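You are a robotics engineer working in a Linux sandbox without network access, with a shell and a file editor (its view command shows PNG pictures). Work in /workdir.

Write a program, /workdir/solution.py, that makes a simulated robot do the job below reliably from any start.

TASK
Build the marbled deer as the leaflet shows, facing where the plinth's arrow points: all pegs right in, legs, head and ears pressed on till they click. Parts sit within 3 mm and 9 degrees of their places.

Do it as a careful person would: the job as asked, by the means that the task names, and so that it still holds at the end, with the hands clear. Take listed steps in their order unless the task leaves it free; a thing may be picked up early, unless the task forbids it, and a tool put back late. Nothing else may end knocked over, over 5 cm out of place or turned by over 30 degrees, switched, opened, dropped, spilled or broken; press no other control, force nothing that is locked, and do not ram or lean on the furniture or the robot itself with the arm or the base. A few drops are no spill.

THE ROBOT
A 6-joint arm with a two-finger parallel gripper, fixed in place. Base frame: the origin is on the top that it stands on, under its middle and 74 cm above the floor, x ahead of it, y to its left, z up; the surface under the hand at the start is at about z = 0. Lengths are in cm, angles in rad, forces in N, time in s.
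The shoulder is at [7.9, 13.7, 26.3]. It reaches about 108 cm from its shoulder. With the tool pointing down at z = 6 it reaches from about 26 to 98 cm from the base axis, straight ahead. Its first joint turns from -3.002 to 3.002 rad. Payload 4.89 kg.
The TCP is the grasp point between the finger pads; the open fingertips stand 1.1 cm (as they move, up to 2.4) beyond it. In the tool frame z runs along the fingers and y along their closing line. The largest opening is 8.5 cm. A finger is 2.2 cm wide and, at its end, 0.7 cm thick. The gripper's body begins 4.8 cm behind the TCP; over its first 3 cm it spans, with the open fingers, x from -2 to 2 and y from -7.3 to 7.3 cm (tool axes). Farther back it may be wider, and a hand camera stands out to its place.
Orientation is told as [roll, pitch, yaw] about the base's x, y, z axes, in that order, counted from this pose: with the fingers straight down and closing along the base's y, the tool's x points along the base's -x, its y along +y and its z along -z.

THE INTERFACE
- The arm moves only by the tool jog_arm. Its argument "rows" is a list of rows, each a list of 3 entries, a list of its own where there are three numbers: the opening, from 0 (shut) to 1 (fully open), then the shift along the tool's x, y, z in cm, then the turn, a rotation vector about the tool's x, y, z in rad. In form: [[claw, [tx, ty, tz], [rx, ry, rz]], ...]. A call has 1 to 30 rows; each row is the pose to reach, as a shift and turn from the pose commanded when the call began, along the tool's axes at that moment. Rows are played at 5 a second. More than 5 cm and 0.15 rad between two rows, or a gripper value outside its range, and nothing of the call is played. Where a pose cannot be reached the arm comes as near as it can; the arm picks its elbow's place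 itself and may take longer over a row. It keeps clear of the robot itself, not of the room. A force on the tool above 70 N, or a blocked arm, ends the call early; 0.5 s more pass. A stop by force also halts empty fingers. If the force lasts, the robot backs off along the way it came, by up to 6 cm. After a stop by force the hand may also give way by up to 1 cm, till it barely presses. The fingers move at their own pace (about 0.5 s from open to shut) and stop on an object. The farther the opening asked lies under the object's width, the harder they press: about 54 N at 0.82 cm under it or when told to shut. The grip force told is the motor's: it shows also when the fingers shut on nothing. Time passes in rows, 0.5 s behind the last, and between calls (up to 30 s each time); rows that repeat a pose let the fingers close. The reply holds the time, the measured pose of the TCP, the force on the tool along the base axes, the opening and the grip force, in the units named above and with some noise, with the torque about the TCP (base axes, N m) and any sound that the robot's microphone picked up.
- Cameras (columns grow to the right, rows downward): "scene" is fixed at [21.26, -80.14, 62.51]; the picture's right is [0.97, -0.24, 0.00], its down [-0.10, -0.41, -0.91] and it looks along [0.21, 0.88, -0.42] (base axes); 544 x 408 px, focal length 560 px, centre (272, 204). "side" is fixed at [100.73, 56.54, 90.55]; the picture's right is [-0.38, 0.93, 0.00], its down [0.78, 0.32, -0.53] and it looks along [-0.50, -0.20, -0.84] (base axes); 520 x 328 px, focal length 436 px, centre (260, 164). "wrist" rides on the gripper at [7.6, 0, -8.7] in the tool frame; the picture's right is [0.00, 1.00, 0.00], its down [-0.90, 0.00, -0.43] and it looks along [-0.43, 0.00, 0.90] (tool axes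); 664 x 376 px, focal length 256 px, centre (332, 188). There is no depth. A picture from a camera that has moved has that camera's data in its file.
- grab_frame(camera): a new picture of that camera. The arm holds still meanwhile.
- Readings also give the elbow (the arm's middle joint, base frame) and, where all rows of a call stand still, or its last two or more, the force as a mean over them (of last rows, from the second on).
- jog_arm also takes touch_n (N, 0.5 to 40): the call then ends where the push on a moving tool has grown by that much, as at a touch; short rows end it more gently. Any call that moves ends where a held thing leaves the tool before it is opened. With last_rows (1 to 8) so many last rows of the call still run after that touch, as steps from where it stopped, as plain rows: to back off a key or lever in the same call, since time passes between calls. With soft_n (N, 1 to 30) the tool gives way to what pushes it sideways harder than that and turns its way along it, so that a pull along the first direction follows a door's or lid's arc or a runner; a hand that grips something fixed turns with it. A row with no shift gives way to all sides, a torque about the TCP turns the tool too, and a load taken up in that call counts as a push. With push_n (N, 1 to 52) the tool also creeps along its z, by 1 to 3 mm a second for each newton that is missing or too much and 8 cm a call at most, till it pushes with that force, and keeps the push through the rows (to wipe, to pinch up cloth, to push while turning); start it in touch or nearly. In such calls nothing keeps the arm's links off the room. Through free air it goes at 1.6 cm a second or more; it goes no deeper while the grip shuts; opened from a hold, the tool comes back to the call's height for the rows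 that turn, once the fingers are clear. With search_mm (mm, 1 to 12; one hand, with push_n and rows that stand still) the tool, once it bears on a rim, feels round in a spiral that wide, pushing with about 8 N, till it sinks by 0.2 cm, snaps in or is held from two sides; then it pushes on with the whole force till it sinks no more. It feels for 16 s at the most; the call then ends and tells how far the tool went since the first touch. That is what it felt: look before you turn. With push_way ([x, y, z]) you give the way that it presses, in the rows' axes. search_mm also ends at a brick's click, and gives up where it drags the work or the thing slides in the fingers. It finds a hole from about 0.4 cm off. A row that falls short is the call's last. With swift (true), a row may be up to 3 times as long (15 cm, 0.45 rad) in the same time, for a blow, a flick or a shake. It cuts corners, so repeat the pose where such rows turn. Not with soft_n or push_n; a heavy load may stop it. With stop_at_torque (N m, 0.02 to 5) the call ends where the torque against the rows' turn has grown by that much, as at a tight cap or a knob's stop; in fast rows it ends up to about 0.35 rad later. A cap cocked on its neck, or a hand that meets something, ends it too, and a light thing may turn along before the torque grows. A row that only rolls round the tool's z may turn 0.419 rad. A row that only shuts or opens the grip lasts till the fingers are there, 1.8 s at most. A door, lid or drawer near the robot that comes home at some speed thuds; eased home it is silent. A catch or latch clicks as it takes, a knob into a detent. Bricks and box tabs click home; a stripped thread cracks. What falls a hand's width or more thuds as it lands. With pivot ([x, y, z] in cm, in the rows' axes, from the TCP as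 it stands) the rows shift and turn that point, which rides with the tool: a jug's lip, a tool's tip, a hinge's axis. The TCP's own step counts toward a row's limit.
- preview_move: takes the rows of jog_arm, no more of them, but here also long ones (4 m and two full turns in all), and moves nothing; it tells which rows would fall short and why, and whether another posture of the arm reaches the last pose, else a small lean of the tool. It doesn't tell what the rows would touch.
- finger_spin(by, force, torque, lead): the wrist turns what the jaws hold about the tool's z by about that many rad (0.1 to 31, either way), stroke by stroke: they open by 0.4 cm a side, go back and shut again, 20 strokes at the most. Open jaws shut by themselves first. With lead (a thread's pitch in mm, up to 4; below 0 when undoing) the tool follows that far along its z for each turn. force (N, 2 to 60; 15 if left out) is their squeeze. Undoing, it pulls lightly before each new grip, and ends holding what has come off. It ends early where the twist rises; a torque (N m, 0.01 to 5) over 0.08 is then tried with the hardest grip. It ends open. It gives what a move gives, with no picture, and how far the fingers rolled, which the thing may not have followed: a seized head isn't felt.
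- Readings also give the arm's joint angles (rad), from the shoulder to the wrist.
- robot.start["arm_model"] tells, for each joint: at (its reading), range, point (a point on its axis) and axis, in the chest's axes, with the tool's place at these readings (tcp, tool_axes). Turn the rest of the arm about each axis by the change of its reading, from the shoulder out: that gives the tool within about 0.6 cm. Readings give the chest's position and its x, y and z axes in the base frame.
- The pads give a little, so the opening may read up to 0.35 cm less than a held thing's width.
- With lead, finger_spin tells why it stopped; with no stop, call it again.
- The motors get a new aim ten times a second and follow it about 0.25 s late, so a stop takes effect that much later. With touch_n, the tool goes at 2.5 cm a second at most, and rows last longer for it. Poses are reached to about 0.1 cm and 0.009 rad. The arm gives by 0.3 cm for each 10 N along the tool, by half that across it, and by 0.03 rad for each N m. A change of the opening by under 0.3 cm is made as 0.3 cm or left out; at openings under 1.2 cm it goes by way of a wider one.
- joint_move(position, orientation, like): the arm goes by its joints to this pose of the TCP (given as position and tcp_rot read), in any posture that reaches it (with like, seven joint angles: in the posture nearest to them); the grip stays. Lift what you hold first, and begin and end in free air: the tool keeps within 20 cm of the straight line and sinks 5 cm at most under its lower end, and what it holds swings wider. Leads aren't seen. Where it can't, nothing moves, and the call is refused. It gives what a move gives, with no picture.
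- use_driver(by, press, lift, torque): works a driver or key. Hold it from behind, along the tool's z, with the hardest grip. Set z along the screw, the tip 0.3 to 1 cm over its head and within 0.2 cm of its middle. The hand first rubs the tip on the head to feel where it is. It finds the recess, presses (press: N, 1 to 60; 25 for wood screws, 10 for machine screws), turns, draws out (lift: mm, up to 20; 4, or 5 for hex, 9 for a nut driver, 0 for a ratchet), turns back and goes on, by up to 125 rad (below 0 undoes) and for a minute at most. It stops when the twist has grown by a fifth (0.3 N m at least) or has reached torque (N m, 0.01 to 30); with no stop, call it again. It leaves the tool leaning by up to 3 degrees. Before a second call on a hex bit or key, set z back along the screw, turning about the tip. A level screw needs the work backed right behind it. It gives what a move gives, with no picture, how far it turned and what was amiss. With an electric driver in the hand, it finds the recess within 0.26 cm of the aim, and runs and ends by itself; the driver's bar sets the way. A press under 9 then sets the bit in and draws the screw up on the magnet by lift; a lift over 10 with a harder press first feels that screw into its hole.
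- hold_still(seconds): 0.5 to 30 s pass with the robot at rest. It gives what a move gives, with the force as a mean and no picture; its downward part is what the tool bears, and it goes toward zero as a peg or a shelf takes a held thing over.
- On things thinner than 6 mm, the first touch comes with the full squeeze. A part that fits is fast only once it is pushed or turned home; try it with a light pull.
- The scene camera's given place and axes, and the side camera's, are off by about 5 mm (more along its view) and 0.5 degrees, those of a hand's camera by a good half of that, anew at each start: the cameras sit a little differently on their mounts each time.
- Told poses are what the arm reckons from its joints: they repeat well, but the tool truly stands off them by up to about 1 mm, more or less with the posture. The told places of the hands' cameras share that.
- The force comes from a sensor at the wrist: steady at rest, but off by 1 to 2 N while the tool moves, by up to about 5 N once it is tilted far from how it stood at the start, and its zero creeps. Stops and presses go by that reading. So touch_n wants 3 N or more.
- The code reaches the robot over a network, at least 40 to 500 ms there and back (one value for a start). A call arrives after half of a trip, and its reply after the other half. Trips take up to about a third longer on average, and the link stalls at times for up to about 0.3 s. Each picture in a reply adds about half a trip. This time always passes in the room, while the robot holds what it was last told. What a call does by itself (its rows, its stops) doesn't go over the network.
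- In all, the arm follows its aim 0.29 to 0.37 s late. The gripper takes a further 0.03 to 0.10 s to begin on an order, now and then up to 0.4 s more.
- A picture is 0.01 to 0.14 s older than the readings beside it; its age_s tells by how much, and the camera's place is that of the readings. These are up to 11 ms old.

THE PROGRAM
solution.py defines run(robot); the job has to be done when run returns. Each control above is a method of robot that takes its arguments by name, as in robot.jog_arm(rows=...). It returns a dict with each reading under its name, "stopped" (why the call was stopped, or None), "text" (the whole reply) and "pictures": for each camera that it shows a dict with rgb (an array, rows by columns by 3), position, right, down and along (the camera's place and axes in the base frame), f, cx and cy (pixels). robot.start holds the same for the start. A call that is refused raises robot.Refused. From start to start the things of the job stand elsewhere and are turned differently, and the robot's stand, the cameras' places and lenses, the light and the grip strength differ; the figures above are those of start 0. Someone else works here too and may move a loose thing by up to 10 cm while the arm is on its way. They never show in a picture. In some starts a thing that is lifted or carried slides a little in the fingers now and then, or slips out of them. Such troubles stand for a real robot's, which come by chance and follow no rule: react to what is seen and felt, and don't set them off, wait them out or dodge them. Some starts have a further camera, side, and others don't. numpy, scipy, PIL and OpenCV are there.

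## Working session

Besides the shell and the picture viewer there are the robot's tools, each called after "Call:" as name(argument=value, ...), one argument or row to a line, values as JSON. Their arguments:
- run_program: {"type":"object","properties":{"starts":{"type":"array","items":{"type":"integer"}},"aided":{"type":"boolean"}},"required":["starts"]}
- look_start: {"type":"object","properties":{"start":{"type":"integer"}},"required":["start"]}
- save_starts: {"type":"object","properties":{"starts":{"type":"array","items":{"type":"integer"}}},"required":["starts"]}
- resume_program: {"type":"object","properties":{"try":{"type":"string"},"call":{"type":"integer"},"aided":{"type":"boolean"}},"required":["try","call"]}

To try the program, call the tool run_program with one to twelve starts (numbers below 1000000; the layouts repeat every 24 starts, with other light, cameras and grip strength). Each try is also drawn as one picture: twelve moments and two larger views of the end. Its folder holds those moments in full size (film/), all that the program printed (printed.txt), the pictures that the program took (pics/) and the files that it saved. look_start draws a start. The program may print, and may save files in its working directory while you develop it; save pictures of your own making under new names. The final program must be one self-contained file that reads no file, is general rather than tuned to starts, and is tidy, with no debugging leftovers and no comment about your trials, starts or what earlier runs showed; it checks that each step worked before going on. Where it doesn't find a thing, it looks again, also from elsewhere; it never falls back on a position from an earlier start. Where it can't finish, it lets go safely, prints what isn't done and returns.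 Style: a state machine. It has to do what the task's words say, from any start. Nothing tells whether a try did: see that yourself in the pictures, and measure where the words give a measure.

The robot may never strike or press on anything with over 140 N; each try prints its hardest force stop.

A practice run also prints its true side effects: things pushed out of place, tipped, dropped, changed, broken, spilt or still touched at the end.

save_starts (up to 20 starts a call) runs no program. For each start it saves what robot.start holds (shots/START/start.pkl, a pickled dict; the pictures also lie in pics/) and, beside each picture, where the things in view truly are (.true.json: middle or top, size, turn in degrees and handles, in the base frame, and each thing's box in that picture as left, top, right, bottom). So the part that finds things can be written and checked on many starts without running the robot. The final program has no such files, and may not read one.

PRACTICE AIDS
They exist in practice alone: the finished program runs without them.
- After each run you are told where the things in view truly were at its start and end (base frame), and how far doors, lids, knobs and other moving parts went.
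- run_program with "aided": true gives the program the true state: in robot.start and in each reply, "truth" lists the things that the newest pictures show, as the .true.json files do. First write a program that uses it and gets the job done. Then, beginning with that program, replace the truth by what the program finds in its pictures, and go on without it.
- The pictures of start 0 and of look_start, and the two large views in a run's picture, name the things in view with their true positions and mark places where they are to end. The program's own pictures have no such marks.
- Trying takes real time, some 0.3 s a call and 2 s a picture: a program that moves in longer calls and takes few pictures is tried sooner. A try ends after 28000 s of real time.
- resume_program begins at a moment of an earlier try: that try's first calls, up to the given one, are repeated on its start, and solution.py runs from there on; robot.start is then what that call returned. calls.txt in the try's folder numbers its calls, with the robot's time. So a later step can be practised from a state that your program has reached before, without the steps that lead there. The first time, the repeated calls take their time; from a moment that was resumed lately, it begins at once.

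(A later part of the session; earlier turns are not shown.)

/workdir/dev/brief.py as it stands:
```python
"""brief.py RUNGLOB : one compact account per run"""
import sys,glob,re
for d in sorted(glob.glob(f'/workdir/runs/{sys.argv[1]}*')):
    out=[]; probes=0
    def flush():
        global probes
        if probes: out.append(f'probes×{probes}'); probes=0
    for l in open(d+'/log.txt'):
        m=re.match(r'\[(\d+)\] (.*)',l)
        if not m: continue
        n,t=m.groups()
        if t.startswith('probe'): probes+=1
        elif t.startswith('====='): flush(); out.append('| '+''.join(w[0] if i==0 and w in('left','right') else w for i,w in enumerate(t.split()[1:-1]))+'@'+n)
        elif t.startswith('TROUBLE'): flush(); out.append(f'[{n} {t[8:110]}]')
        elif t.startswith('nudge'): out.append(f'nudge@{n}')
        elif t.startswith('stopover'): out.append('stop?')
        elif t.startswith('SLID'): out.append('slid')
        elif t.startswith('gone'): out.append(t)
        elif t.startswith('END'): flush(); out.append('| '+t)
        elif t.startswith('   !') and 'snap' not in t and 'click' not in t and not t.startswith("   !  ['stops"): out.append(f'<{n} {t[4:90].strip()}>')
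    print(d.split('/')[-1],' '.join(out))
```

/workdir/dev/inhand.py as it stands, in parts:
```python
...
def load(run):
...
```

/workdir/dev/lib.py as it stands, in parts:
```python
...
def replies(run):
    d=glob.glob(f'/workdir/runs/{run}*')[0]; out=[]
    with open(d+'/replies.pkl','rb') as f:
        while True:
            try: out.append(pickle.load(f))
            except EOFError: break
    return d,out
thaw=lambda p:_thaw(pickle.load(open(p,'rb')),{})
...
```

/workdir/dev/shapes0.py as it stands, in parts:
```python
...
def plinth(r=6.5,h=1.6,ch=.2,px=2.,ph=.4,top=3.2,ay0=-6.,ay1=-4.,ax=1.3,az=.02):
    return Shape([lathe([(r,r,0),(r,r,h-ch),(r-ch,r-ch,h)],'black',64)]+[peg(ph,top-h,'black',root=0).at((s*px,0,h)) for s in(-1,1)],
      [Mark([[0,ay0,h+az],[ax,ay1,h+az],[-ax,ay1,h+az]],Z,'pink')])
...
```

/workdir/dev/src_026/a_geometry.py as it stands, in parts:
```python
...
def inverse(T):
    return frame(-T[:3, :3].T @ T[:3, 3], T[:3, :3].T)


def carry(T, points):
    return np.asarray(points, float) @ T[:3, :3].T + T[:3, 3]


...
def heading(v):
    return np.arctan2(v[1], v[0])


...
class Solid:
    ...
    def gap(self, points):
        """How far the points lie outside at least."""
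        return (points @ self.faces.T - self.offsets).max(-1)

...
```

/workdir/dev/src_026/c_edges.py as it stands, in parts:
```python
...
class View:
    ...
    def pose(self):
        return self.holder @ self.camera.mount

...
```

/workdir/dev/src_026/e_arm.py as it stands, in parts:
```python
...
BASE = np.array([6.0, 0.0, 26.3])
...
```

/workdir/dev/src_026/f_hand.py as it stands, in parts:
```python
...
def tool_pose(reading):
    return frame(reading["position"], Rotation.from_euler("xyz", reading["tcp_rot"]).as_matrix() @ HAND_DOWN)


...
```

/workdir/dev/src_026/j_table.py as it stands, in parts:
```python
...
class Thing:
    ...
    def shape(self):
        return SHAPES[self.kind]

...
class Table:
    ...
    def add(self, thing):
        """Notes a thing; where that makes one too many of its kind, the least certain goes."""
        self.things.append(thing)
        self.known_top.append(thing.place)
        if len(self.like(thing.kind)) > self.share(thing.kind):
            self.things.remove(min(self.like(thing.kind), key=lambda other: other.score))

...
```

```bash
cd /workdir; cat > /tmp/c.py <<'E'
exec(open('/workdir/dev/lib.py').read())
seen=set(); rows=[]
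for d in sorted(glob.glob('/workdir/runs/0*')):
    s=int(d.split('start')[-1].split('_')[0]) if d.split('start')[-1].split('_')[0].isdigit() else None
    ks=sorted(glob.glob(d+'/k*.pkl'))
    if s in seen or not ks or not os.path.exists(d+'/replies.pkl'): continue
    try:
        r=pickle.load(open(d+'/replies.pkl','rb'))
        if r[0]!=0: continue
        b=thaw(ks[0]); T=tool_pose(r[3]); t=b.table
        rows.append((t.walls[0].gap(T[:3,3]),s,s%24,T[:3,3].round(0),carry(inverse(t.leaflet.pose),T[:3,3]).round(0),carry(inverse(t.leaflet.pose),t.plinth[:3,3]).round(0))); seen.add(s)
    except Exception as e: pass
for r in sorted(rows,key=lambda r:r[0])[:12]: print(round(r[0],1),*r[1:])
print(len(rows))
E
OMP_NUM_THREADS=1 python3 /tmp/c.py; head -30 runs/026_start127/log.txt | cut -c1-200; head -12 runs/026_start127/calls.log | cut -c1-200
```

```text
13.5 125 5 [43. -7. 26.] [-25.  -3.  26.] [  6. -32.  -0.]
23.3 51 3 [-6. 47. 30.] [-5. -8. 30.] [  2. -32.  -0.]
23.7 121 1 [-1. 64. 30.] [ 4. -7. 29.] [  6. -31.  -0.]
23.9 38 14 [62.  5. 28.] [-0. -7. 28.] [ -5. -30.  -0.]
24.1 50 2 [-14.  49.  30.] [ 3. -8. 30.] [  8. -28.  -0.]
25.4 48 0 [25. 37. 28.] [-16. -10.  27.] [ -6. -34.  -0.]
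27.4 131 11 [26. 42. 30.] [ -9. -11.  29.] [  3. -32.  -0.]
30.2 124 4 [ 2. 51. 29.] [  4. -14.  28.] [ 12. -29.  -0.]
31.0 101 5 [ 40. -30.  32.] [-10. -19.  32.] [  5. -32.  -0.]
31.8 57 9 [ 8. 61. 32.] [  8. -13.  32.] [ -3. -29.  -0.]
33.6 120 0 [35. 36. 25.] [-10. -18.  25.] [ -6. -34.  -0.]
41.3 45 21 [18. 62. 33.] [  2. -23.  33.] [  2. -19.  -0.]
28
[1]    !  ["out of reach, approached as far as the arm can: row 1 (row 1: the arm would meet the robot's body; short by 1.1 cm and 0.0 rad)"]
[1] TROUBLE survey a move was cut short: out of reach
[2]    !  ["out of reach, approached as far as the arm can: row 1 (row 1: the arm would meet the robot's body; short by 1.7 cm and 0.0 rad)"]
[2] TROUBLE survey a move was cut short: out of reach
[3]    !  ["out of reach, approached as far as the arm can: row 1 (row 1: the arm would meet the robot's body; short by 1.7 cm and 0.0 rad)"]
[3] TROUBLE survey a move was cut short: out of reach
[4]    !  ["out of reach, approached as far as the arm can: row 1 (row 1: the arm would meet the robot's body; short by 1.8 cm and 0.0 rad)"]
[4] TROUBLE survey a move was cut short: out of reach
[5]    !  ["out of reach, approached as far as the arm can: row 1 (row 1: the arm would meet the robot's body; short by 1.8 cm and 0.0 rad)"]
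[5] TROUBLE survey a move was cut short: out of reach
[6]    !  ["out of reach, approached as far as the arm can: row 1 (row 1: the arm would meet the robot's body; short by 1.8 cm and 0.0 rad)"]
[6] TROUBLE survey a move was cut short: out of reach
[7]    !  ["out of reach, approached as far as the arm can: row 1 (row 1: the arm would meet the robot's body; short by 1.8 cm and 0.0 rad)"]
[7] TROUBLE survey a move was cut short: out of reach
[9]    ! stopped in row 7: the force on the tool passed its limit at 82 N (the readings a ['stops so far: 1, the hardest at 82 N']
[9] TROUBLE finish a move was cut short: stopped in row 7: the force on the tool passed its limit at 82 N (the readings are from after the stop); the commanded pose is now the measured one
[9] END 6 {'survey': 8} []
[1] t=1.0 jog_arm 12  p=[-16.82, 34.91, 22.63] F=[0.0, 0.2, -0.1] M=[-0.02, 0.02, -0.02] w=8.53 g=0.0  ["out of reach, approached as far as the arm can: row 1 (row 1: the arm would meet the robot's bo
[2] t=2.0 jog_arm 12  p=[-16.8, 34.91, 22.78] F=[0.2, 0.1, 0.0] M=[-0.01, 0.04, -0.02] w=8.53 g=0.0  ["out of reach, approached as far as the arm can: row 1 (row 1: the arm would meet the robot's body
[3] t=3.1 jog_arm 12  p=[-16.83, 34.92, 22.89] F=[-0.1, 0.2, 0.0] M=[-0.01, -0.02, -0.02] w=8.53 g=0.1  ["out of reach, approached as far as the arm can: row 1 (row 1: the arm would meet the robot's b
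[4] t=4.1 jog_arm 12  p=[-16.83, 34.92, 22.89] F=[0.0, 0.1, -0.1] M=[0.0, 0.0, -0.01] w=8.53 g=0.1  ["out of reach, approached as far as the arm can: row 1 (row 1: the arm would meet the robot's body;
[5] t=5.1 jog_arm 12  p=[-16.83, 34.92, 22.89] F=[0.0, 0.2, 0.0] M=[-0.02, -0.01, -0.01] w=8.53 g=0.1  ["out of reach, approached as far as the arm can: row 1 (row 1: the arm would meet the robot's bo
[6] t=6.1 jog_arm 12  p=[-16.83, 34.92, 22.89] F=[-0.2, 0.0, 0.2] M=[0.01, -0.03, -0.02] w=8.53 g=0.0  ["out of reach, approached as far as the arm can: row 1 (row 1: the arm would meet the robot's bo
[7] t=7.2 jog_arm 12  p=[-16.83, 34.92, 22.89] F=[-0.1, 0.0, 0.0] M=[0.01, -0.02, -0.02] w=8.53 g=0.2  ["out of reach, approached as far as the arm can: row 1 (row 1: the arm would meet the robot's bo
[9] t=9.3 jog_arm 11  p=[-20.49, 41.89, 28.06] F=[0.2, 0.0, 0.3] M=[-0.01, -0.01, -0.02] w=8.53 g=0.0 stopped in row 7: the force on the tool passed its limit at  ['stops so far: 1, the hardest at 82 
```

View /workdir/runs/026_start127/film.png

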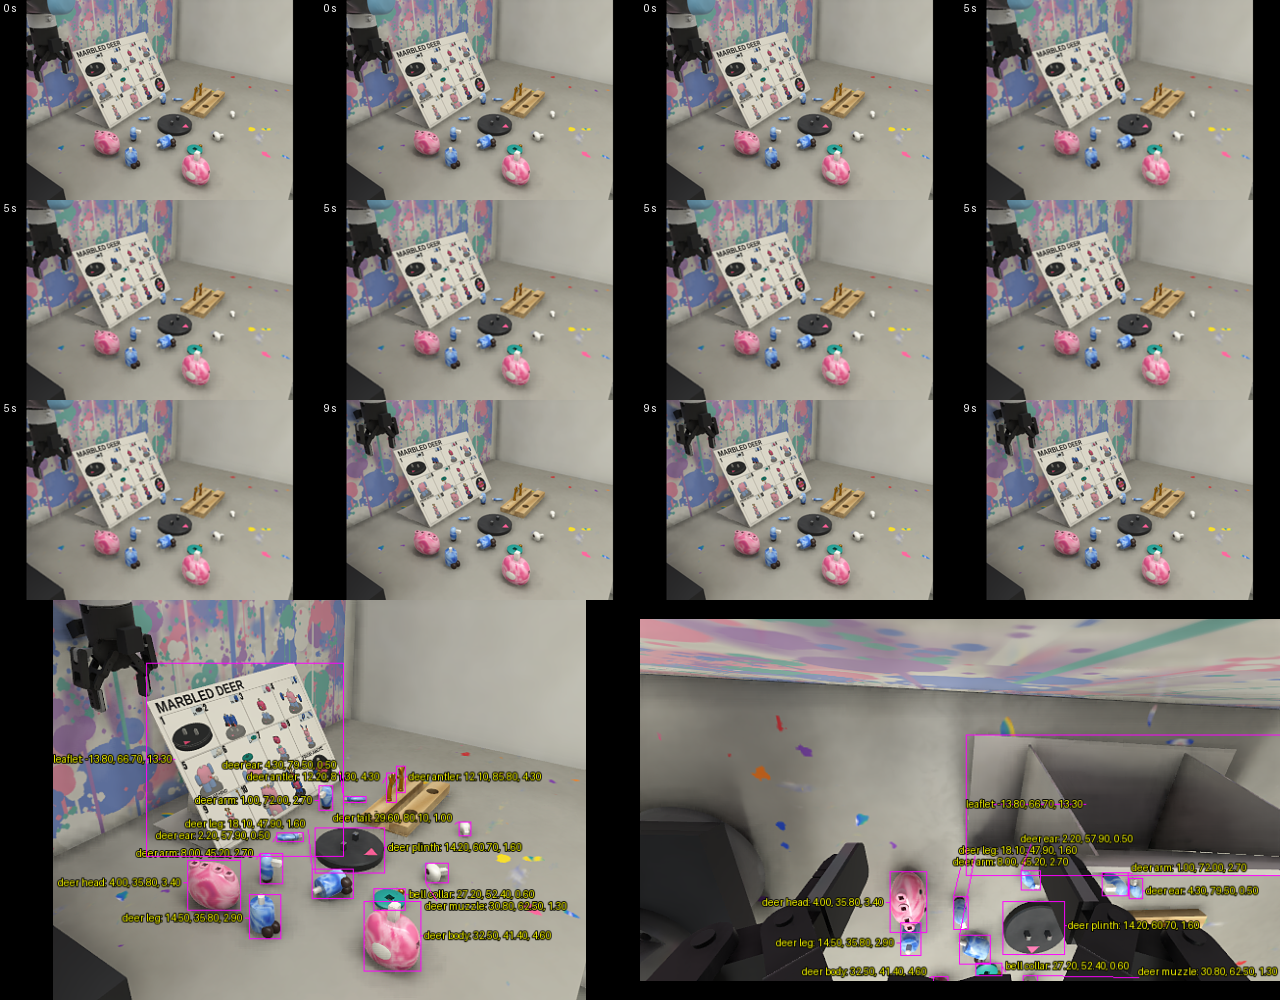

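```bash
cd /workdir; python3 dev/brief.py 026_start122 | fold -w 220; python3 dev/brief.py 026_start130 | fold -w 220; python3 dev/brief.py 026_start132 | fold -w 220; ls runs/026_start122 | grep -E "^k|inspect" | tr '\n' ' ' | cut -c1-1200; echo; ls runs/026_start130 | grep -E "^k|inspect" | tr '\n' ' '| cut -c1-1200
```

```text
026_start122 | rearEARLY@77 | learEARLY@84 nudge@95 nudge@112 | lleg@123 | rleg@165 | body@212 | larm@254 | rarm@291 | tail@329 | collar@370 | head@411 | lear@465 stop? stop? probes×1 | rear@545 stop? [551 nudge the righ
t ear can be neither grasped nor pushed as it lies] stop? [584 nudge the right ear can be neither grasped nor pushed as it lies] stop? [618 nudge the right ear can be neither grasped nor pushed as it lies] stop? [652 nud
ge the right ear can be neither grasped nor pushed as it lies] stop? [686 nudge the right ear can be neither grasped nor pushed as it lies] stop? [706 nudge the right ear can be neither grasped nor pushed as it lies] sto
p? [725 nudge the right ear can be neither grasped nor pushed as it lies] | END 2051 {'right ear': 7} []
026_start130 | learEARLY@83 | lleg@90 slid | rleg@139 | body@179 | larm@229 | rarm@268 | tail@308 | collar@350 | head@393 slid | lear@458 stop? [465 nudge the left ear can be neither grasped nor pushed as it lies] stop? 
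[484 nudge the left ear can be neither grasped nor pushed as it lies] stop? [501 nudge the left ear can be neither grasped nor pushed as it lies] stop? [519 nudge the left ear can be neither grasped nor pushed as it lies
] stop? [537 nudge the left ear can be neither grasped nor pushed as it lies] stop? [555 nudge the left ear can be neither grasped nor pushed as it lies] stop? [581 nudge the left ear can be neither grasped nor pushed as
 it lies] | END 1612 {'left ear': 7} []
026_start132 | rearEARLY@88 | lleg@121 stop? stop? slid <191 stopped in row 12: the held thing left the tool; the commanded pose is now the m []> [191 aim the part slipped out of the fingers] stop? slid slid | rleg@275 s
lid slid | body@319 | larm@367 | rarm@406 | tail@448 | collar@489 | head@538 | lear@605 stop? | rear@677 stop? slid | lantler@719 | rantler@757 | muzzle@795 slid | END 2449 {'left leg': 1} ['muzzle']
k0077_left_leg.pkl k0084_left_leg.pkl k0123_left_leg.pkl k0165_right_leg.pkl k0212_body.pkl k0254_left_arm.pkl k0291_right_arm.pkl k0329_tail.pkl k0370_collar.pkl k0411_head.pkl k0465_left_ear.pkl k0545_right_ear.pkl k0563_right_ear.pkl k0597_right_ear.pkl k0631_right_ear.pkl k0665_right_ear.pkl k0699_right_ear.pkl k0718_right_ear.pkl s0084_inspect.jpg s0091_inspect.jpg s0108_inspect.jpg s0123_inspect.jpg s0129_inspect.jpg s0171_inspect.jpg s0222_inspect.jpg s0260_inspect.jpg s0297_inspect.jpg s0335_inspect.jpg s0376_inspect.jpg s0422_inspect.jpg s0471_inspect.jpg s0501_inspect.jpg s0551_inspect.jpg s0584_inspect.jpg s0618_inspect.jpg s0652_inspect.jpg s0686_inspect.jpg s0706_inspect.jpg s0725_inspect.jpg 

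k0083_left_leg.pkl k0090_left_leg.pkl k0139_right_leg.pkl k0179_body.pkl k0229_left_arm.pkl k0268_right_arm.pkl k0308_tail.pkl k0350_collar.pkl k0393_head.pkl k0458_left_ear.pkl k0477_left_ear.pkl k0495_left_ear.pkl k0513_left_ear.pkl k0531_left_ear.pkl k0549_left_ear.pkl k0567_left_ear.pkl s0090_inspect.jpg s0096_inspect.jpg s0145_inspect.jpg s0194_inspect.jpg s0235_inspect.jpg s0274_inspect.jpg s0318_inspect.jpg s0357_inspect.jpg s0413_inspect.jpg s0465_inspect.jpg s0484_inspect.jpg s0501_inspect.jpg s0519_inspect.jpg s0537_inspect.jpg s0555_inspect.jpg s0581_inspect.jpg 
```

```bash
cd /workdir; sed -n '/^\[77\]/,/^\[125\]/p' runs/026_start122/log.txt | cut -c1-170 | head -50; sed -n '/^\[83\] at/,/^\[92\]/p' runs/026_start130/log.txt | cut -c1-170 | head -20; python3 - <<'E'
import cv2,numpy as np
ims=[cv2.imread(f) for f in ['runs/026_start122/s0084_inspect.jpg','runs/026_start122/s0551_inspect.jpg','runs/026_start130/s0090_inspect.jpg','runs/026_start130/s0465_inspect.jpg']]
w=max(i.shape[1] for i in ims); cv2.imwrite('/tmp/sheet.png',np.vstack([np.pad(i,((0,0),(0,w-i.shape[1]),(0,0))) for i in ims]))
E
```

```text
[77] camera [-0.068  0.144 -0.486  0.003  0.002 -0.005] plinth 0.935 [ 5.565 54.981 -0.002]
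[77] at ease right ear inf False
[77] ===== right ear EARLY 451
[84] inspect right ear 0.802 [0.18 0.98 0.08 0.97] [('left ear', 0.58, -0.0)]
[84]    next to block 0.909 965.0 [-0.07  0.09 -0.03  0.   -0.    0.  ]
[84]    next to antler 0.864 307.0 [-0.11  0.07  0.04 -0.01  0.01 -0.03]
[84]    next to antler 0.872 262.0 [ 0.    0.04 -0.05  0.01  0.01  0.01]
[84] at ease right ear inf False
[84] at ease left ear inf False
[84] ===== left ear EARLY 507
[91] inspect left ear 0.894 [-0.14  0.99  0.05  0.63] [('right ear', 0.63, -0.1)]
[91]    next to block 0.98 341.0 [-0.03  0.04  0.04  0.    0.    0.  ]
[91]    next to antler 0.741 236.0 [ 0.01 -0.06  0.02 -0.   -0.01 -0.02]
[91]    next to arm 0.963 254.0 [-0.04 -0.02  0.01  0.   -0.   -0.  ]
[91] at ease left ear inf False
[95] nudge [ -8.999 -10.725   0.   ] 0.3
[108] inspect left ear 0.896 [-0.23  0.97  0.09  0.62] [('right ear', 0.65, -0.2)]
[108]    next to block 0.987 482.0 [-0.05 -0.11 -0.02 -0.   -0.    0.  ]
[108]    next to antler 0.78 257.0 [-0.07 -0.08  0.02 -0.   -0.01  0.03]
[108]    next to antler 0.736 295.0 [ 0.1   0.1   0.03 -0.    0.01  0.01]
[108]    next to right ear 0.857 45.0 [-0.16  0.06 -0.17  0.03  0.04  0.01]
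[108] at ease left ear inf False
[112] nudge [-7.713 -9.193  0.   ] 0.359
[123] inspect left ear 0.932 [-0.22  0.97  0.1   0.6 ] [('right ear', 0.66, -0.2)]
[123]    next to block 0.953 141.0 [ 0.02 -0.06 -0.02 -0.   -0.   -0.  ]
[123] at ease left ear 2.182 True
[123] ===== left leg  785
[129] inspect leg 0.935 [ 0.   -0.    1.   -0.04] [('leg', 0.67, 1.0)]
[129]    next to body 0.855 481.0 [-0.08 -0.02  0.07  0.    0.    0.02]
[129]    next to muzzle 0.95 178.0 [ 0.06 -0.03 -0.02  0.    0.   -0.  ]
[131] grasp 0.0 width 4.047 line [0. 1. 0.] along [ 0.  0. -1.] lean 0.002
[132] before grip 0.991 167.0 [-0.001 -0.001 -0.002]
[136] gripped -0.177
[138] in hand 0.997 0.999 0.0 [ 0.01 -0.01  0.01 -0.    0.01  0.01] [-0.01 -0.01  0.03 -0.    0.01  0.01]
[144] in hand 0.987 0.985 -0.008 [-0.   -0.01  0.01 -0.    0.    0.01] [-0.02 -0.01  0.03 -0.    0.    0.01]
[144] deer 0.958 588.0 [-0.015  0.011  0.014  0.001  0.001  0.   ]
[148] in hand 0.983 0.983 -0.001 [ 0.01  0.    0.01 -0.01  0.01  0.  ] [-0.    0.    0.02 -0.01  0.01  0.  ]
[148] deer 0.969 868.0 [-0.007  0.012  0.02   0.001  0.001 -0.   ]
[152] touch 4 0.874 [ 0.081 -0.27   0.1  ]
[155] touch 7 -0.006 [-1.933  0.386  4.985]
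[156] push 20 -0.026
[157] push 30 -0.046
[158]    !  ['heard: snap']
[158] push 38 -0.156
[165] CHECK left leg 0.973 288.0 [-0.009  0.011 -0.057  0.     0.004  0.002] deer 0.976
[165] ===== right leg  864
[171] inspect leg 0.911 [ 1.   -0.01 -0.07  1.77] [('leg', 0.57, -0.1)]
[171]    next to collar 0.959 280.0 [ 0.02  0.05 -0.02  0.    0.    0.  ]
[174] grasp 4.3 width 4.047 line [0. 1. 0.] along [-0.9  0.  -0.5] lean 0.589
[175] before grip 0.954 158.0 [ 0.024 -0.036 -0.02 ]
[83] at ease left ear inf False
[83] ===== left ear EARLY 391
[90] inspect left ear 0.77 [-0.21  0.98  0.07  1.12] [('right ear', 0.58, 0.3)]
[90]    next to block 0.832 451.0 [ 0.   -0.02 -0.06 -0.   -0.    0.  ]
[90]    next to antler 0.687 528.0 [ 0.    0.04 -0.02  0.01 -0.    0.01]
[90] at ease left ear inf False
[90] ===== left leg  551
[96] inspect leg 0.879 [ 1.    0.03 -0.07  1.79] [('leg', 0.55, -0.1)]
[96]    next to leg 0.918 277.0 [-0.04  0.02 -0.05  0.01 -0.    0.01]
[99] grasp 2.0 width 4.047 line [-0. -1. -0.] along [-0.6  0.  -0.8] lean 0.942
[100] before grip 0.928 177.0 [ 0.008 -0.029  0.07 ]
[104] gripped -0.207
[106] in hand 0.809 0.953 0.16 [ 0.1   0.03  0.06 -0.01  0.   -0.02] [0.05 0.03 0.3  0.01 0.07 0.01]
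[106] SLID
[113] in hand 0.813 0.843 0.027 [-0.01  0.01  0.01 -0.02  0.   -0.01] [-0.04  0.01  0.05 -0.03  0.   -0.01]
[113] deer 0.898 699.0 [ 0.062  0.003 -0.025 -0.001 -0.002 -0.002]
[116] in hand 0.842 0.861 0.017 [ 0.01  0.01  0.01 -0.    0.    0.  ] [-0.    0.01  0.03 -0.    0.01  0.  ]
[116] deer 0.909 965.0 [ 0.062 -0.002 -0.023 -0.001 -0.002 -0.002]
[120] touch 4 1.279 [ 0.413 -0.021 -0.171]
[123] touch 7 0.749 [-2.73   0.356  0.78 ]
```

View /tmp/sheet.png

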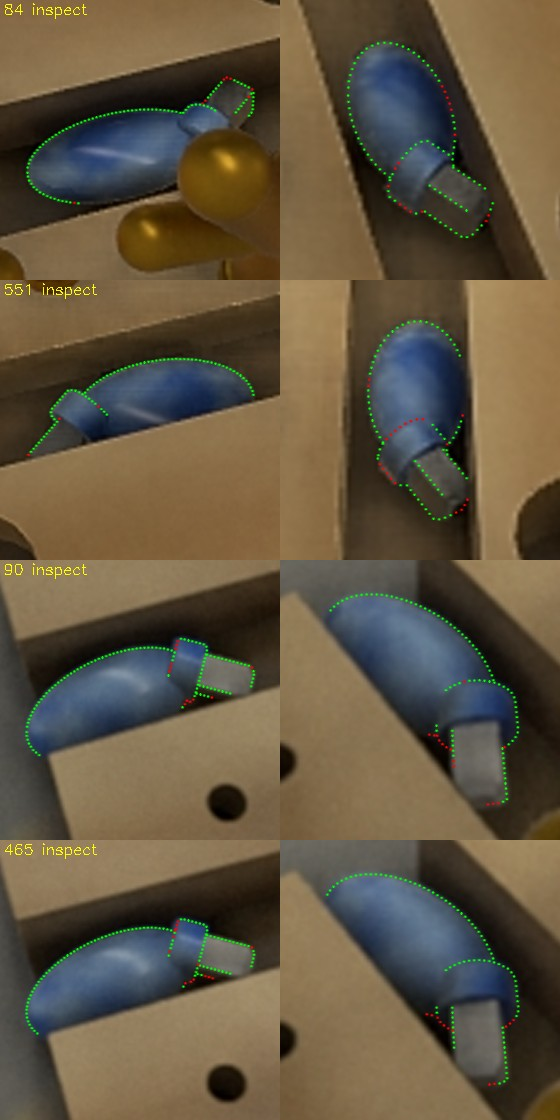

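```bash
cd /workdir; cat > /tmp/a.py <<'E'
exec(open('/workdir/dev/lib.py').read())
for f in ['026_start122/k0563_right_ear.pkl','026_start122/k0084_left_leg.pkl','026_start130/k0477_left_ear.pkl','026_start130/k0090_left_leg.pkl']:
    b=thaw('/workdir/runs/'+f); t=b.table; B=[x for x in t.things if x.kind=='block'][0]; I=inverse(B.pose)
    print(f,'block',B.pose[:3,3],np.degrees(heading(B.pose[:3,0])).round(1),'plinth',carry(I,t.plinth[:3,3]),'base',carry(I,BASE),'leaflet',carry(I,t.leaflet.pose[:3,3]))
    for x in t.things:
        P=carry(I@x.pose,x.shape.points)
        if x is not B and np.linalg.norm(x.place-B.place)<20: print('  ',x.kind,P.min(0),P.max(0),'ends',P[P[:,0].argmin()],P[P[:,0].argmax()])
E
OMP_NUM_THREADS=1 python3 /tmp/a.py; sed -n '/^\[795\]/,$p' runs/026_start132/log.txt | cut -c1-200
```

```text
026_start122/k0563_right_ear.pkl block [ 4.399 79.45  -0.029] 61.2 plinth [-20.874 -12.819   0.014] base [-68.867 -39.681  26.283] leaflet [-42.203   7.423   0.441]
   antler [-3.712  2.64   0.837] [-0.625  3.979  8.099] ends [-3.712  3.308  7.655] [-0.625  3.284  6.14 ]
   antler [0.574 2.65  0.827] [3.655 3.99  8.081] ends [0.574 3.297 6.114] [3.655 3.323 1.99 ]
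   right ear [-4.548 -1.218  0.279] [0.625 0.871 1.799] ends [-4.548 -0.634  0.754] [ 0.625 -0.34   0.811]
026_start122/k0084_left_leg.pkl block [ 4.37  79.525 -0.036] 61.1 plinth [-20.906 -12.915   0.037] base [-68.844 -39.839  26.342] leaflet [-42.266   7.294   0.463]
   antler [-3.677  2.658  0.826] [-0.596  3.998  8.083] ends [-3.677  3.365  7.647] [-0.596  3.3    6.119]
   antler [0.595 2.645 0.839] [3.677 3.986 8.097] ends [0.595 3.331 6.134] [3.677 3.349 7.66 ]
   arm [12.21   9.018  0.022] [14.827 12.89   5.3  ] ends [12.21  10.18   2.787] [14.827 10.185  2.791]
   left ear [ 6.16   5.341 -0.105] [11.241  7.793  1.354] ends [6.16  6.863 0.467] [11.241  6.008  0.222]
   right ear [-4.53  -1.225  0.252] [0.637 0.894 1.712] ends [-4.53  -0.685  0.709] [ 0.637 -0.308  0.802]
026_start130/k0477_left_ear.pkl block [14.353 79.816  0.015] 78.0 plinth [-22.474  -8.35   -0.05 ] base [-79.83   -8.467  26.206] leaflet [-30.972  20.284   0.376]
   antler [-3.692  2.746  0.73 ] [-0.599  4.153  8.001] ends [-3.692  3.23   7.55 ] [-0.599  3.281  6.049]
   antler [0.594 2.665 0.848] [3.677 4.004 8.107] ends [0.594 3.338 6.144] [3.677 3.353 7.668]
   right ear [-4.51  10.82  -0.112] [-0.146 14.41   1.45 ] ends [-4.51  13.776  0.517] [-0.146 11.665  0.852]
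   left ear [ 7.165 -0.925  0.284] [12.349  1.213  1.802] ends [7.165 0.433 0.816] [12.349  0.281  0.853]
026_start130/k0090_left_leg.pkl block [14.362 79.838  0.005] 78.1 plinth [-22.51   -8.315   0.003] base [-79.812  -8.358  26.375] leaflet [-30.966  20.33    0.452]
   antler [-3.696  2.75   0.747] [-0.606  4.16   8.015] ends [-3.696  3.237  7.568] [-0.606  3.284  6.06 ]
   antler [0.612 2.655 0.852] [3.696 3.995 8.112] ends [0.612 3.339 6.15 ] [3.696 3.357 7.672]
   right ear [-4.513 10.826 -0.093] [-0.152 14.419  1.465] ends [-4.513 13.786  0.538] [-0.152 11.669  0.864]
   left ear [ 7.171 -0.929  0.282] [12.355  1.208  1.806] ends [7.171 0.436 0.829] [12.355  0.273  0.846]
[795] CHECK right antler 0.872 221.0 [ 0.02  -0.08   0.04   0.015  0.006 -0.003] deer 0.851
[795] ===== muzzle  1898
[801] inspect muzzle 0.862 [ 0.    0.    1.   -0.03] [('muzzle', 0.81, -1.0)]
[804] grasp 1.1 width 3.639 line [1. 0. 0.] along [ 0.   0.2 -1. ] lean 0.177
[805] before grip 0.98 115.0 [ 0.004 -0.044  0.001]
[810] gripped -0.069
[812] in hand 0.918 0.91 -0.011 [ 0.01 -0.03  0.01  0.   -0.   -0.01] [ 0.03 -0.03 -0.    0.   -0.03 -0.01]
[820] in hand 0.421 0.775 0.347 [ 0.03 -0.01  0.02 -0.   -0.    0.  ] [ 0.06 -0.05  0.12 -0.01 -0.05  0.03]
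[820] SLID
[820] deer 0.722 1721.0 [-0.023  0.008 -0.043 -0.006 -0.002 -0.002]
[824] in hand 0.813 0.822 0.007 [ 0.   -0.01  0.   -0.01  0.    0.  ] [-0.01 -0.02  0.01 -0.01  0.01  0.  ]
[824] deer 0.725 2562.0 [-0.026  0.018 -0.03  -0.005 -0.002  0.001]
[828] touch 3.5 0.099 [-0.198 -1.38   1.654]
[836] CHECK muzzle 0.935 167.0 [-0.025 -0.463 -0.187  0.092  0.015  0.008] deer 0.769
[839] CHECK muzzle 0.951 264.0 [ 0.002 -0.471 -0.192  0.095  0.003  0.01 ] deer 0.801
[843] CHECK muzzle 0.951 327.0 [-0.005 -0.485 -0.203  0.098  0.003  0.007] deer 0.795
[846] grasp 0.9 width 3.639 line [1. 0. 0.] along [ 0.   0.3 -0.9] lean 0.456
[847] before grip 0.984 83.0 [-0.07   0.039 -0.006]
[852] gripped -0.069
[855] touch 3.5 0.676 [-0.611  0.088  0.738]
[858] touch 5 0.485 [-0.781 -1.285  2.011]
[861] touch 6.5 0.251 [-0.62  -1.187  1.54 ]
[864] touch 8 0.076 [-0.262 -8.002  1.553]
[872] CHECK muzzle 0.982 180.0 [-0.192 -0.424 -0.351  0.13   0.017 -0.024] deer 0.64
[875] CHECK muzzle 0.978 280.0 [-0.167 -0.433 -0.325  0.13   0.007 -0.023] deer 0.673
[879] CHECK muzzle 0.975 343.0 [-0.166 -0.435 -0.325  0.136  0.006 -0.024] deer 0.668
[882] grasp 0.9 width 3.639 line [1. 0. 0.] along [ 0.   0.2 -1. ] lean 0.32
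[883] before grip 0.988 89.0 [-0.019 -0.014  0.001]
[887] gripped -0.069
[890] touch 3.5 0.813 [ 0.05  -0.873  1.208]
[893] touch 5 0.638 [ 0.198 -1.815  2.007]
[896] touch 6.5 0.421 [ 0.402 -2.744  3.866]
[899] touch 8 0.34 [ 0.209 -3.339  3.421]
[908] CHECK muzzle 0.928 185.0 [-0.237 -0.428 -0.387  0.14   0.004 -0.057] deer 0.607
[911] CHECK muzzle 0.94 283.0 [-0.219 -0.419 -0.368  0.141 -0.001 -0.06 ] deer 0.643
[915] CHECK muzzle 0.944 344.0 [-0.211 -0.421 -0.369  0.146  0.001 -0.06 ] deer 0.638
[918] grasp 0.9 width 3.639 line [1. 0. 0.] along [ 0.   0.2 -1. ] lean 0.329
[919] before grip 0.961 91.0 [-0.032 -0.01   0.002]
[924] gripped -0.069
[927] touch 3.5 0.72 [-0.135 -1.716  1.186]
[930] touch 5 0.43 [-0.47  -2.179  3.299]
[933] touch 6.5 0.3 [ 0.457 -3.304  1.601]
[936] touch 8 0.253 [ 0.515 -3.295  2.061]
[945] CHECK muzzle 0.963 186.0 [-0.397 -0.405 -0.361  0.144  0.004 -0.129] deer 0.616
[948] CHECK muzzle 0.968 282.0 [-0.359 -0.402 -0.351  0.144 -0.001 -0.126] deer 0.652
[952] CHECK muzzle 0.965 341.0 [-0.357 -0.409 -0.355  0.145  0.001 -0.126] deer 0.646
[967] CHECK left arm 0.931 196.0 [ 0.015 -0.114 -0.22  -0.034  0.07  -0.015] deer 0.693
[970] grasp 2.6 width 2.624 line [0. 1. 0.] along [-0.8  0.  -0.6] lean 0.942
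[971] before grip 0.908 94.0 [-0.072 -0.05  -0.002]
[976] gripped -0.114
[979] touch 3.5 0.145 [-0.267  0.126 -0.19 ]
[982] touch 5 0.123 [ 0.199  0.42  -0.101]
[985] touch 6.5 0.083 [ 0.406  0.224 -0.141]
[993] CHECK left arm 0.898 190.0 [-0.044 -0.106 -0.235 -0.011  0.058 -0.025] deer 0.885
[1010] CHECK left arm 0.927 194.0 [-0.046 -0.068 -0.186 -0.024  0.061 -0.001] deer 0.716
[1010] CHECK right arm 0.916 201.0 [-0.058  0.078 -0.198 -0.003  0.082 -0.008] deer 0.736
[1010] CHECK tail 0.962 93.0 [-0.119  0.15  -0.23  -0.045  0.007  0.054] deer 0.748
[1010] CHECK collar 0.914 139.0 [ 0.027  0.069 -0.082 -0.007 -0.008 -0.   ] deer 0.749
[1010] CHECK left antler 0.877 436.0 [ 0.065 -0.045 -0.02   0.012 -0.004 -0.009] deer 0.775
[1010] CHECK right antler 0.912 425.0 [-0.001  0.019 -0.027 -0.012 -0.009 -0.013] deer 0.811
[1010] CHECK muzzle 0.891 132.0 [-0.34  -0.433 -0.299  0.128  0.037 -0.105] deer 0.824
[1012] END 2449 {'left leg': 1} ['muzzle']
```

```bash
cd /workdir; cat dev/sheet.py; sed -n '/^\[53[0-9]\] =====/,/^\[61[0-9]\]/p' runs/026_start132/log.txt | cut -c1-170 | head -40; grep -E "^\[(82[0-9]|83[0-2]|85[0-9]|86[0-8])\]" runs/026_start132/calls.log | cut -c1-210; python3 dev/sheet.py 026_start132 812 880 inhand seat check
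```

```text
#!/usr/bin/env python3
"""sheet.py run [first last] : stacks the snapshots"""
import sys,glob,cv2,numpy as np,os
run=glob.glob(f'/workdir/runs/{sys.argv[1]}*')[0]; a,b=(int(sys.argv[2]),int(sys.argv[3])) if len(sys.argv)>3 else (0,9999)
pat=sys.argv[4].split(',') if len(sys.argv)>4 else ['']
tiles=[]
for f in sorted(glob.glob(run+'/s[0-9]*.jpg')):
    if a<=int(os.path.basename(f)[1:5])<=b and any(p in f for p in pat):
        im=cv2.imread(f); tiles+=[im[:,i:i+280] for i in range(0,im.shape[1],280)]
n=5; tiles=tiles[:20]; o=np.zeros(((len(tiles)+n-1)//n*280,n*280,3),np.uint8)
for k,t in enumerate(tiles): o[k//n*280:k//n*280+280,k%n*280:k%n*280+280]=t
cv2.imwrite('/tmp/sheet.png',o); print(len(tiles))
[538] ===== head  1347
[545] inspect head 0.872 [-0.   -0.    1.    0.01] [('head', 0.85, 1.0)]
[551] inspect head 0.877 [-0. -0.  1. -0.] [('head', 0.86, 1.0)]
[556] inspect head 0.854 [-0.   -0.    1.   -0.01] [('head', 0.82, 1.0)]
[559] inspect head 0.843 [-0.   -0.    1.   -0.01] [('head', 0.81, 1.0)]
[562] grasp 0.3 width 5.82 line [0. 1. 0.] along [-0.3  0.  -0.9] lean 0.349
[563] before grip 0.873 471.0 [-0.009 -0.007 -0.003]
[568] gripped -0.16
[570] in hand 0.849 0.851 -0.003 [-0.04 -0.06  0.01  0.    0.    0.  ] [-0.05 -0.06  0.02  0.    0.01  0.  ]
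[576] in hand 0.866 0.866 -0.002 [-0.04 -0.06  0.    0.    0.    0.01] [-0.05 -0.06  0.01  0.    0.    0.01]
[576] deer 0.915 494.0 [-0.025  0.014  0.003 -0.002 -0.001 -0.003]
[580] in hand 0.888 0.888 -0.001 [-0.04 -0.06  0.    0.    0.01  0.  ] [-0.05 -0.06  0.01  0.    0.01  0.01]
[580] deer 0.925 576.0 [-0.021  0.017  0.01  -0.002 -0.001 -0.003]
[585] touch 4 1.247 [-0.312  0.083  1.029]
[588] touch 7 1.217 [ 0.265 -0.064  1.801]
[591] touch 10 1.137 [-0.852  0.322  3.028]
[594] touch 13 0.567 [-0.477  0.445  0.769]
[596] push 20 0.478
[597] push 30 0.388
[598]    !  ['heard: snap']
[598] push 38 -0.122
[605] CHECK head 0.8 827.0 [ 0.046 -0.027 -0.025  0.006  0.002  0.017] deer 0.891
[605] ===== left ear  1493
[611] inspect left ear 0.954 [-0.2   0.98  0.09  0.69] [('right ear', 0.74, -0.2)]
[821] t=1850.9 jog_arm 5  p=[47.17, 34.23, 18.08] F=[0.6, 0.7, -1.4] M=[-0.11, 0.12, 0.03] w=3.53 g=45.6  
[822] t=1852.3 jog_arm 2  p=[45.98, 35.08, 18.06] F=[1.1, 1.0, -1.6] M=[-0.13, 0.17, 0.03] w=3.53 g=45.4  
[823] t=1853.4 jog_arm 1  p=[45.97, 35.2, 18.07] F=[0.9, 0.9, -1.7] M=[-0.13, 0.16, 0.03] w=3.53 g=44.9  
[825] t=1856.7 jog_arm 1  p=[45.86, 35.24, 18.07] F=[1.2, 0.8, -1.4] M=[-0.11, 0.18, 0.04] w=3.53 g=45.4  
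[826] t=1858.2 jog_arm 3  p=[45.87, 35.24, 18.07] F=[1.02, 0.95, -1.41] M=[-0.13, 0.15, 0.04] w=3.53 g=45.6  
[827] t=1864.1 jog_arm 26 {'touch_n': 3.5} p=[44.4, 36.18, 18.16] F=[2.0, -0.2, -1.5] M=[-0.17, 0.11, 0.03] w=3.53 g=46.0 stopped in row 26: the force on the tool changed by as much  
[828] t=1865.7 jog_arm 3  p=[44.43, 36.17, 18.14] F=[2.03, 0.0, 0.25] M=[-0.1, 0.18, 0.01] w=3.53 g=45.4  
[829] t=1868.5 jog_arm 6  p=[44.42, 36.18, 18.11] F=[1.23, 0.71, -1.19] M=[-0.09, 0.18, 0.03] w=4.48 g=0.1  
[830] t=1869.8 jog_arm 2  p=[44.42, 36.18, 18.11] F=[1.02, 0.84, -1.41] M=[-0.11, 0.17, 0.04] w=4.48 g=0.0  
[831] t=1872.1 jog_arm 7  p=[45.15, 35.8, 21.99] F=[1.0, 1.0, -1.6] M=[-0.16, 0.17, 0.04] w=4.48 g=0.0  
[850] t=1923.8 jog_arm 17 {'touch_n': 6} p=[45.29, 35.41, 17.08] F=[-0.1, 0.8, -1.4] M=[-0.09, 0.05, 0.02] w=4.86 g=0.1  
[851] t=1926.2 jog_arm 7  p=[45.25, 35.42, 17.12] F=[0.38, 0.62, -1.15] M=[-0.08, -0.01, -0.01] w=3.57 g=45.8  
[852] t=1927.5 jog_arm 2  p=[45.24, 35.42, 17.12] F=[1.78, 0.67, -0.71] M=[-0.07, 0.03, 0.0] w=3.57 g=46.6  
[853] t=1929.0 jog_arm 3  p=[45.24, 35.42, 17.12] F=[1.61, 0.77, -0.63] M=[-0.09, -0.01, -0.01] w=3.57 g=46.5  
[854] t=1930.7 jog_arm 13 {'touch_n': 3.5} p=[45.22, 35.51, 17.1] F=[0.7, 0.7, -1.7] M=[-0.08, 0.09, 0.02] w=3.57 g=46.4 stopped in row 4: the force on the tool changed by as much a 
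[855] t=1932.2 jog_arm 3  p=[45.26, 35.48, 17.08] F=[1.19, 0.32, 0.11] M=[-0.07, 0.17, 0.04] w=3.57 g=46.1  
[856] t=1933.4 jog_arm 1  p=[45.26, 35.48, 17.07] F=[1.5, 0.3, 0.7] M=[-0.08, 0.15, 0.04] w=3.57 g=45.5  
[857] t=1935.6 jog_arm 11 {'touch_n': 5} p=[45.01, 35.65, 17.21] F=[1.9, -0.3, 1.0] M=[-0.11, 0.12, 0.03] w=3.57 g=46.1 stopped in row 7: the force on the tool changed by as much a 
[858] t=1937.1 jog_arm 3  p=[45.09, 35.57, 17.14] F=[2.22, -0.62, 1.37] M=[-0.09, 0.07, -0.01] w=3.57 g=46.2  
[859] t=1938.2 jog_arm 1  p=[45.09, 35.57, 17.14] F=[2.3, -0.4, 1.4] M=[-0.12, 0.08, 0.01] w=3.57 g=46.3  
[860] t=1940.8 jog_arm 8 {'touch_n': 6.5} p=[44.85, 35.72, 17.32] F=[1.6, -0.6, 0.7] M=[-0.11, 0.03, 0.01] w=3.57 g=45.8 stopped in row 8: the force on the tool changed by as much a 
[861] t=1942.3 jog_arm 3  p=[44.89, 35.69, 17.28] F=[2.23, -0.43, 0.9] M=[-0.08, 0.01, -0.01] w=3.57 g=46.2  
[862] t=1943.4 jog_arm 1  p=[44.89, 35.69, 17.29] F=[2.6, -0.3, 1.1] M=[-0.1, 0.03, 0.0] w=3.57 g=45.9  
[863] t=1945.5 jog_arm 6 {'touch_n': 8} p=[44.74, 35.77, 17.37] F=[8.1, -4.1, 0.8] M=[-0.24, -0.12, 0.01] w=3.57 g=46.0  
[864] t=1947.0 jog_arm 3  p=[44.74, 35.78, 17.37] F=[7.99, -4.09, 0.85] M=[-0.21, -0.09, 0.0] w=3.57 g=45.7  
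[865] t=1951.0 jog_arm 6  p=[44.8, 35.72, 17.34] F=[0.22, 1.01, -1.78] M=[-0.11, 0.09, 0.04] w=4.41 g=0.1  
[866] t=1952.3 jog_arm 2  p=[44.8, 35.72, 17.34] F=[0.0, 1.12, -1.77] M=[-0.14, 0.08, 0.05] w=4.41 g=0.0  
[867] t=1954.7 jog_arm 7  p=[45.89, 34.95, 20.8] F=[-0.4, 1.3, -1.9] M=[-0.13, 0.04, 0.03] w=4.41 g=0.0  
3
```

View /tmp/sheet.png

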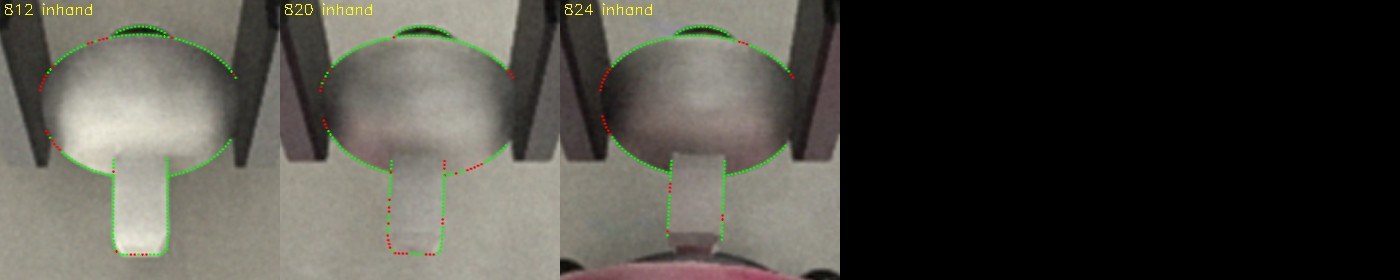

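```bash
cd /workdir; python3 dev/sheet.py 026_start132 820 960 seat,check; grep -E "deer 0|\] deer " runs/026_start132/log.txt | cut -c1-130 | sed -n '1,200p' | awk 'NR>12' | head -40
```

```text
20
[431] deer 0.944 650.0 [ 0.009 -0.009 -0.041 -0.002  0.     0.002]
[435] deer 0.963 1043.0 [ 0.01  -0.011 -0.044 -0.002  0.     0.003]
[448] CHECK right arm 0.898 124.0 [-0.117  0.18  -0.162 -0.012  0.059  0.039] deer 0.954
[472] deer 0.946 1031.0 [ 0.012  0.027  0.007 -0.002  0.003  0.003]
[476] deer 0.951 1663.0 [ 0.012  0.032  0.031 -0.002  0.003  0.003]
[489] CHECK tail 0.99 90.0 [-0.075 -0.007 -0.157 -0.036 -0.025  0.052] deer 0.922
[521] deer 0.965 754.0 [-0.031  0.004  0.008 -0.003  0.    -0.005]
[525] deer 0.962 1094.0 [-0.025  0.005  0.024 -0.003  0.    -0.005]
[538] CHECK collar 0.968 245.0 [-0.004  0.016 -0.07  -0.001 -0.     0.012] deer 0.929
[576] deer 0.915 494.0 [-0.025  0.014  0.003 -0.002 -0.001 -0.003]
[580] deer 0.925 576.0 [-0.021  0.017  0.01  -0.002 -0.001 -0.003]
[605] CHECK head 0.8 827.0 [ 0.046 -0.027 -0.025  0.006  0.002  0.017] deer 0.891
[659] deer 0.863 605.0 [-0.044  0.114  0.047  0.001 -0.    -0.003]
[663] deer 0.881 798.0 [-0.042  0.105  0.047  0.    -0.    -0.002]
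[677] CHECK left ear 0.958 161.0 [ 0.114  0.063 -0.058 -0.001  0.011 -0.003] deer 0.811
[702] deer 0.841 1140.0 [-0.103  0.052 -0.011  0.     0.006 -0.002]
[706] deer 0.826 1756.0 [-0.083  0.061  0.002  0.     0.006 -0.003]
[719] CHECK right ear 0.862 139.0 [-0.02   0.019 -0.029 -0.007 -0.009 -0.026] deer 0.82
[741] deer 0.856 1106.0 [-0.035  0.028  0.004 -0.006 -0.006  0.   ]
[745] deer 0.872 1560.0 [-0.029  0.017  0.024 -0.007 -0.006  0.   ]
[757] CHECK left antler 0.87 252.0 [-0.023  0.106  0.042 -0.011 -0.014  0.019] deer 0.824
[780] deer 0.901 690.0 [ 0.001  0.037 -0.05  -0.004 -0.003 -0.001]
[784] deer 0.901 1151.0 [ 0.009  0.02  -0.058 -0.005 -0.002 -0.001]
[795] CHECK right antler 0.872 221.0 [ 0.02  -0.08   0.04   0.015  0.006 -0.003] deer 0.851
[820] deer 0.722 1721.0 [-0.023  0.008 -0.043 -0.006 -0.002 -0.002]
[824] deer 0.725 2562.0 [-0.026  0.018 -0.03  -0.005 -0.002  0.001]
[836] CHECK muzzle 0.935 167.0 [-0.025 -0.463 -0.187  0.092  0.015  0.008] deer 0.769
[839] CHECK muzzle 0.951 264.0 [ 0.002 -0.471 -0.192  0.095  0.003  0.01 ] deer 0.801
[843] CHECK muzzle 0.951 327.0 [-0.005 -0.485 -0.203  0.098  0.003  0.007] deer 0.795
[872] CHECK muzzle 0.982 180.0 [-0.192 -0.424 -0.351  0.13   0.017 -0.024] deer 0.64
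[875] CHECK muzzle 0.978 280.0 [-0.167 -0.433 -0.325  0.13   0.007 -0.023] deer 0.673
[879] CHECK muzzle 0.975 343.0 [-0.166 -0.435 -0.325  0.136  0.006 -0.024] deer 0.668
[908] CHECK muzzle 0.928 185.0 [-0.237 -0.428 -0.387  0.14   0.004 -0.057] deer 0.607
[911] CHECK muzzle 0.94 283.0 [-0.219 -0.419 -0.368  0.141 -0.001 -0.06 ] deer 0.643
[915] CHECK muzzle 0.944 344.0 [-0.211 -0.421 -0.369  0.146  0.001 -0.06 ] deer 0.638
[945] CHECK muzzle 0.963 186.0 [-0.397 -0.405 -0.361  0.144  0.004 -0.129] deer 0.616
[948] CHECK muzzle 0.968 282.0 [-0.359 -0.402 -0.351  0.144 -0.001 -0.126] deer 0.652
[952] CHECK muzzle 0.965 341.0 [-0.357 -0.409 -0.355  0.145  0.001 -0.126] deer 0.646
[967] CHECK left arm 0.931 196.0 [ 0.015 -0.114 -0.22  -0.034  0.07  -0.015] deer 0.693
[993] CHECK left arm 0.898 190.0 [-0.044 -0.106 -0.235 -0.011  0.058 -0.025] deer 0.885
```

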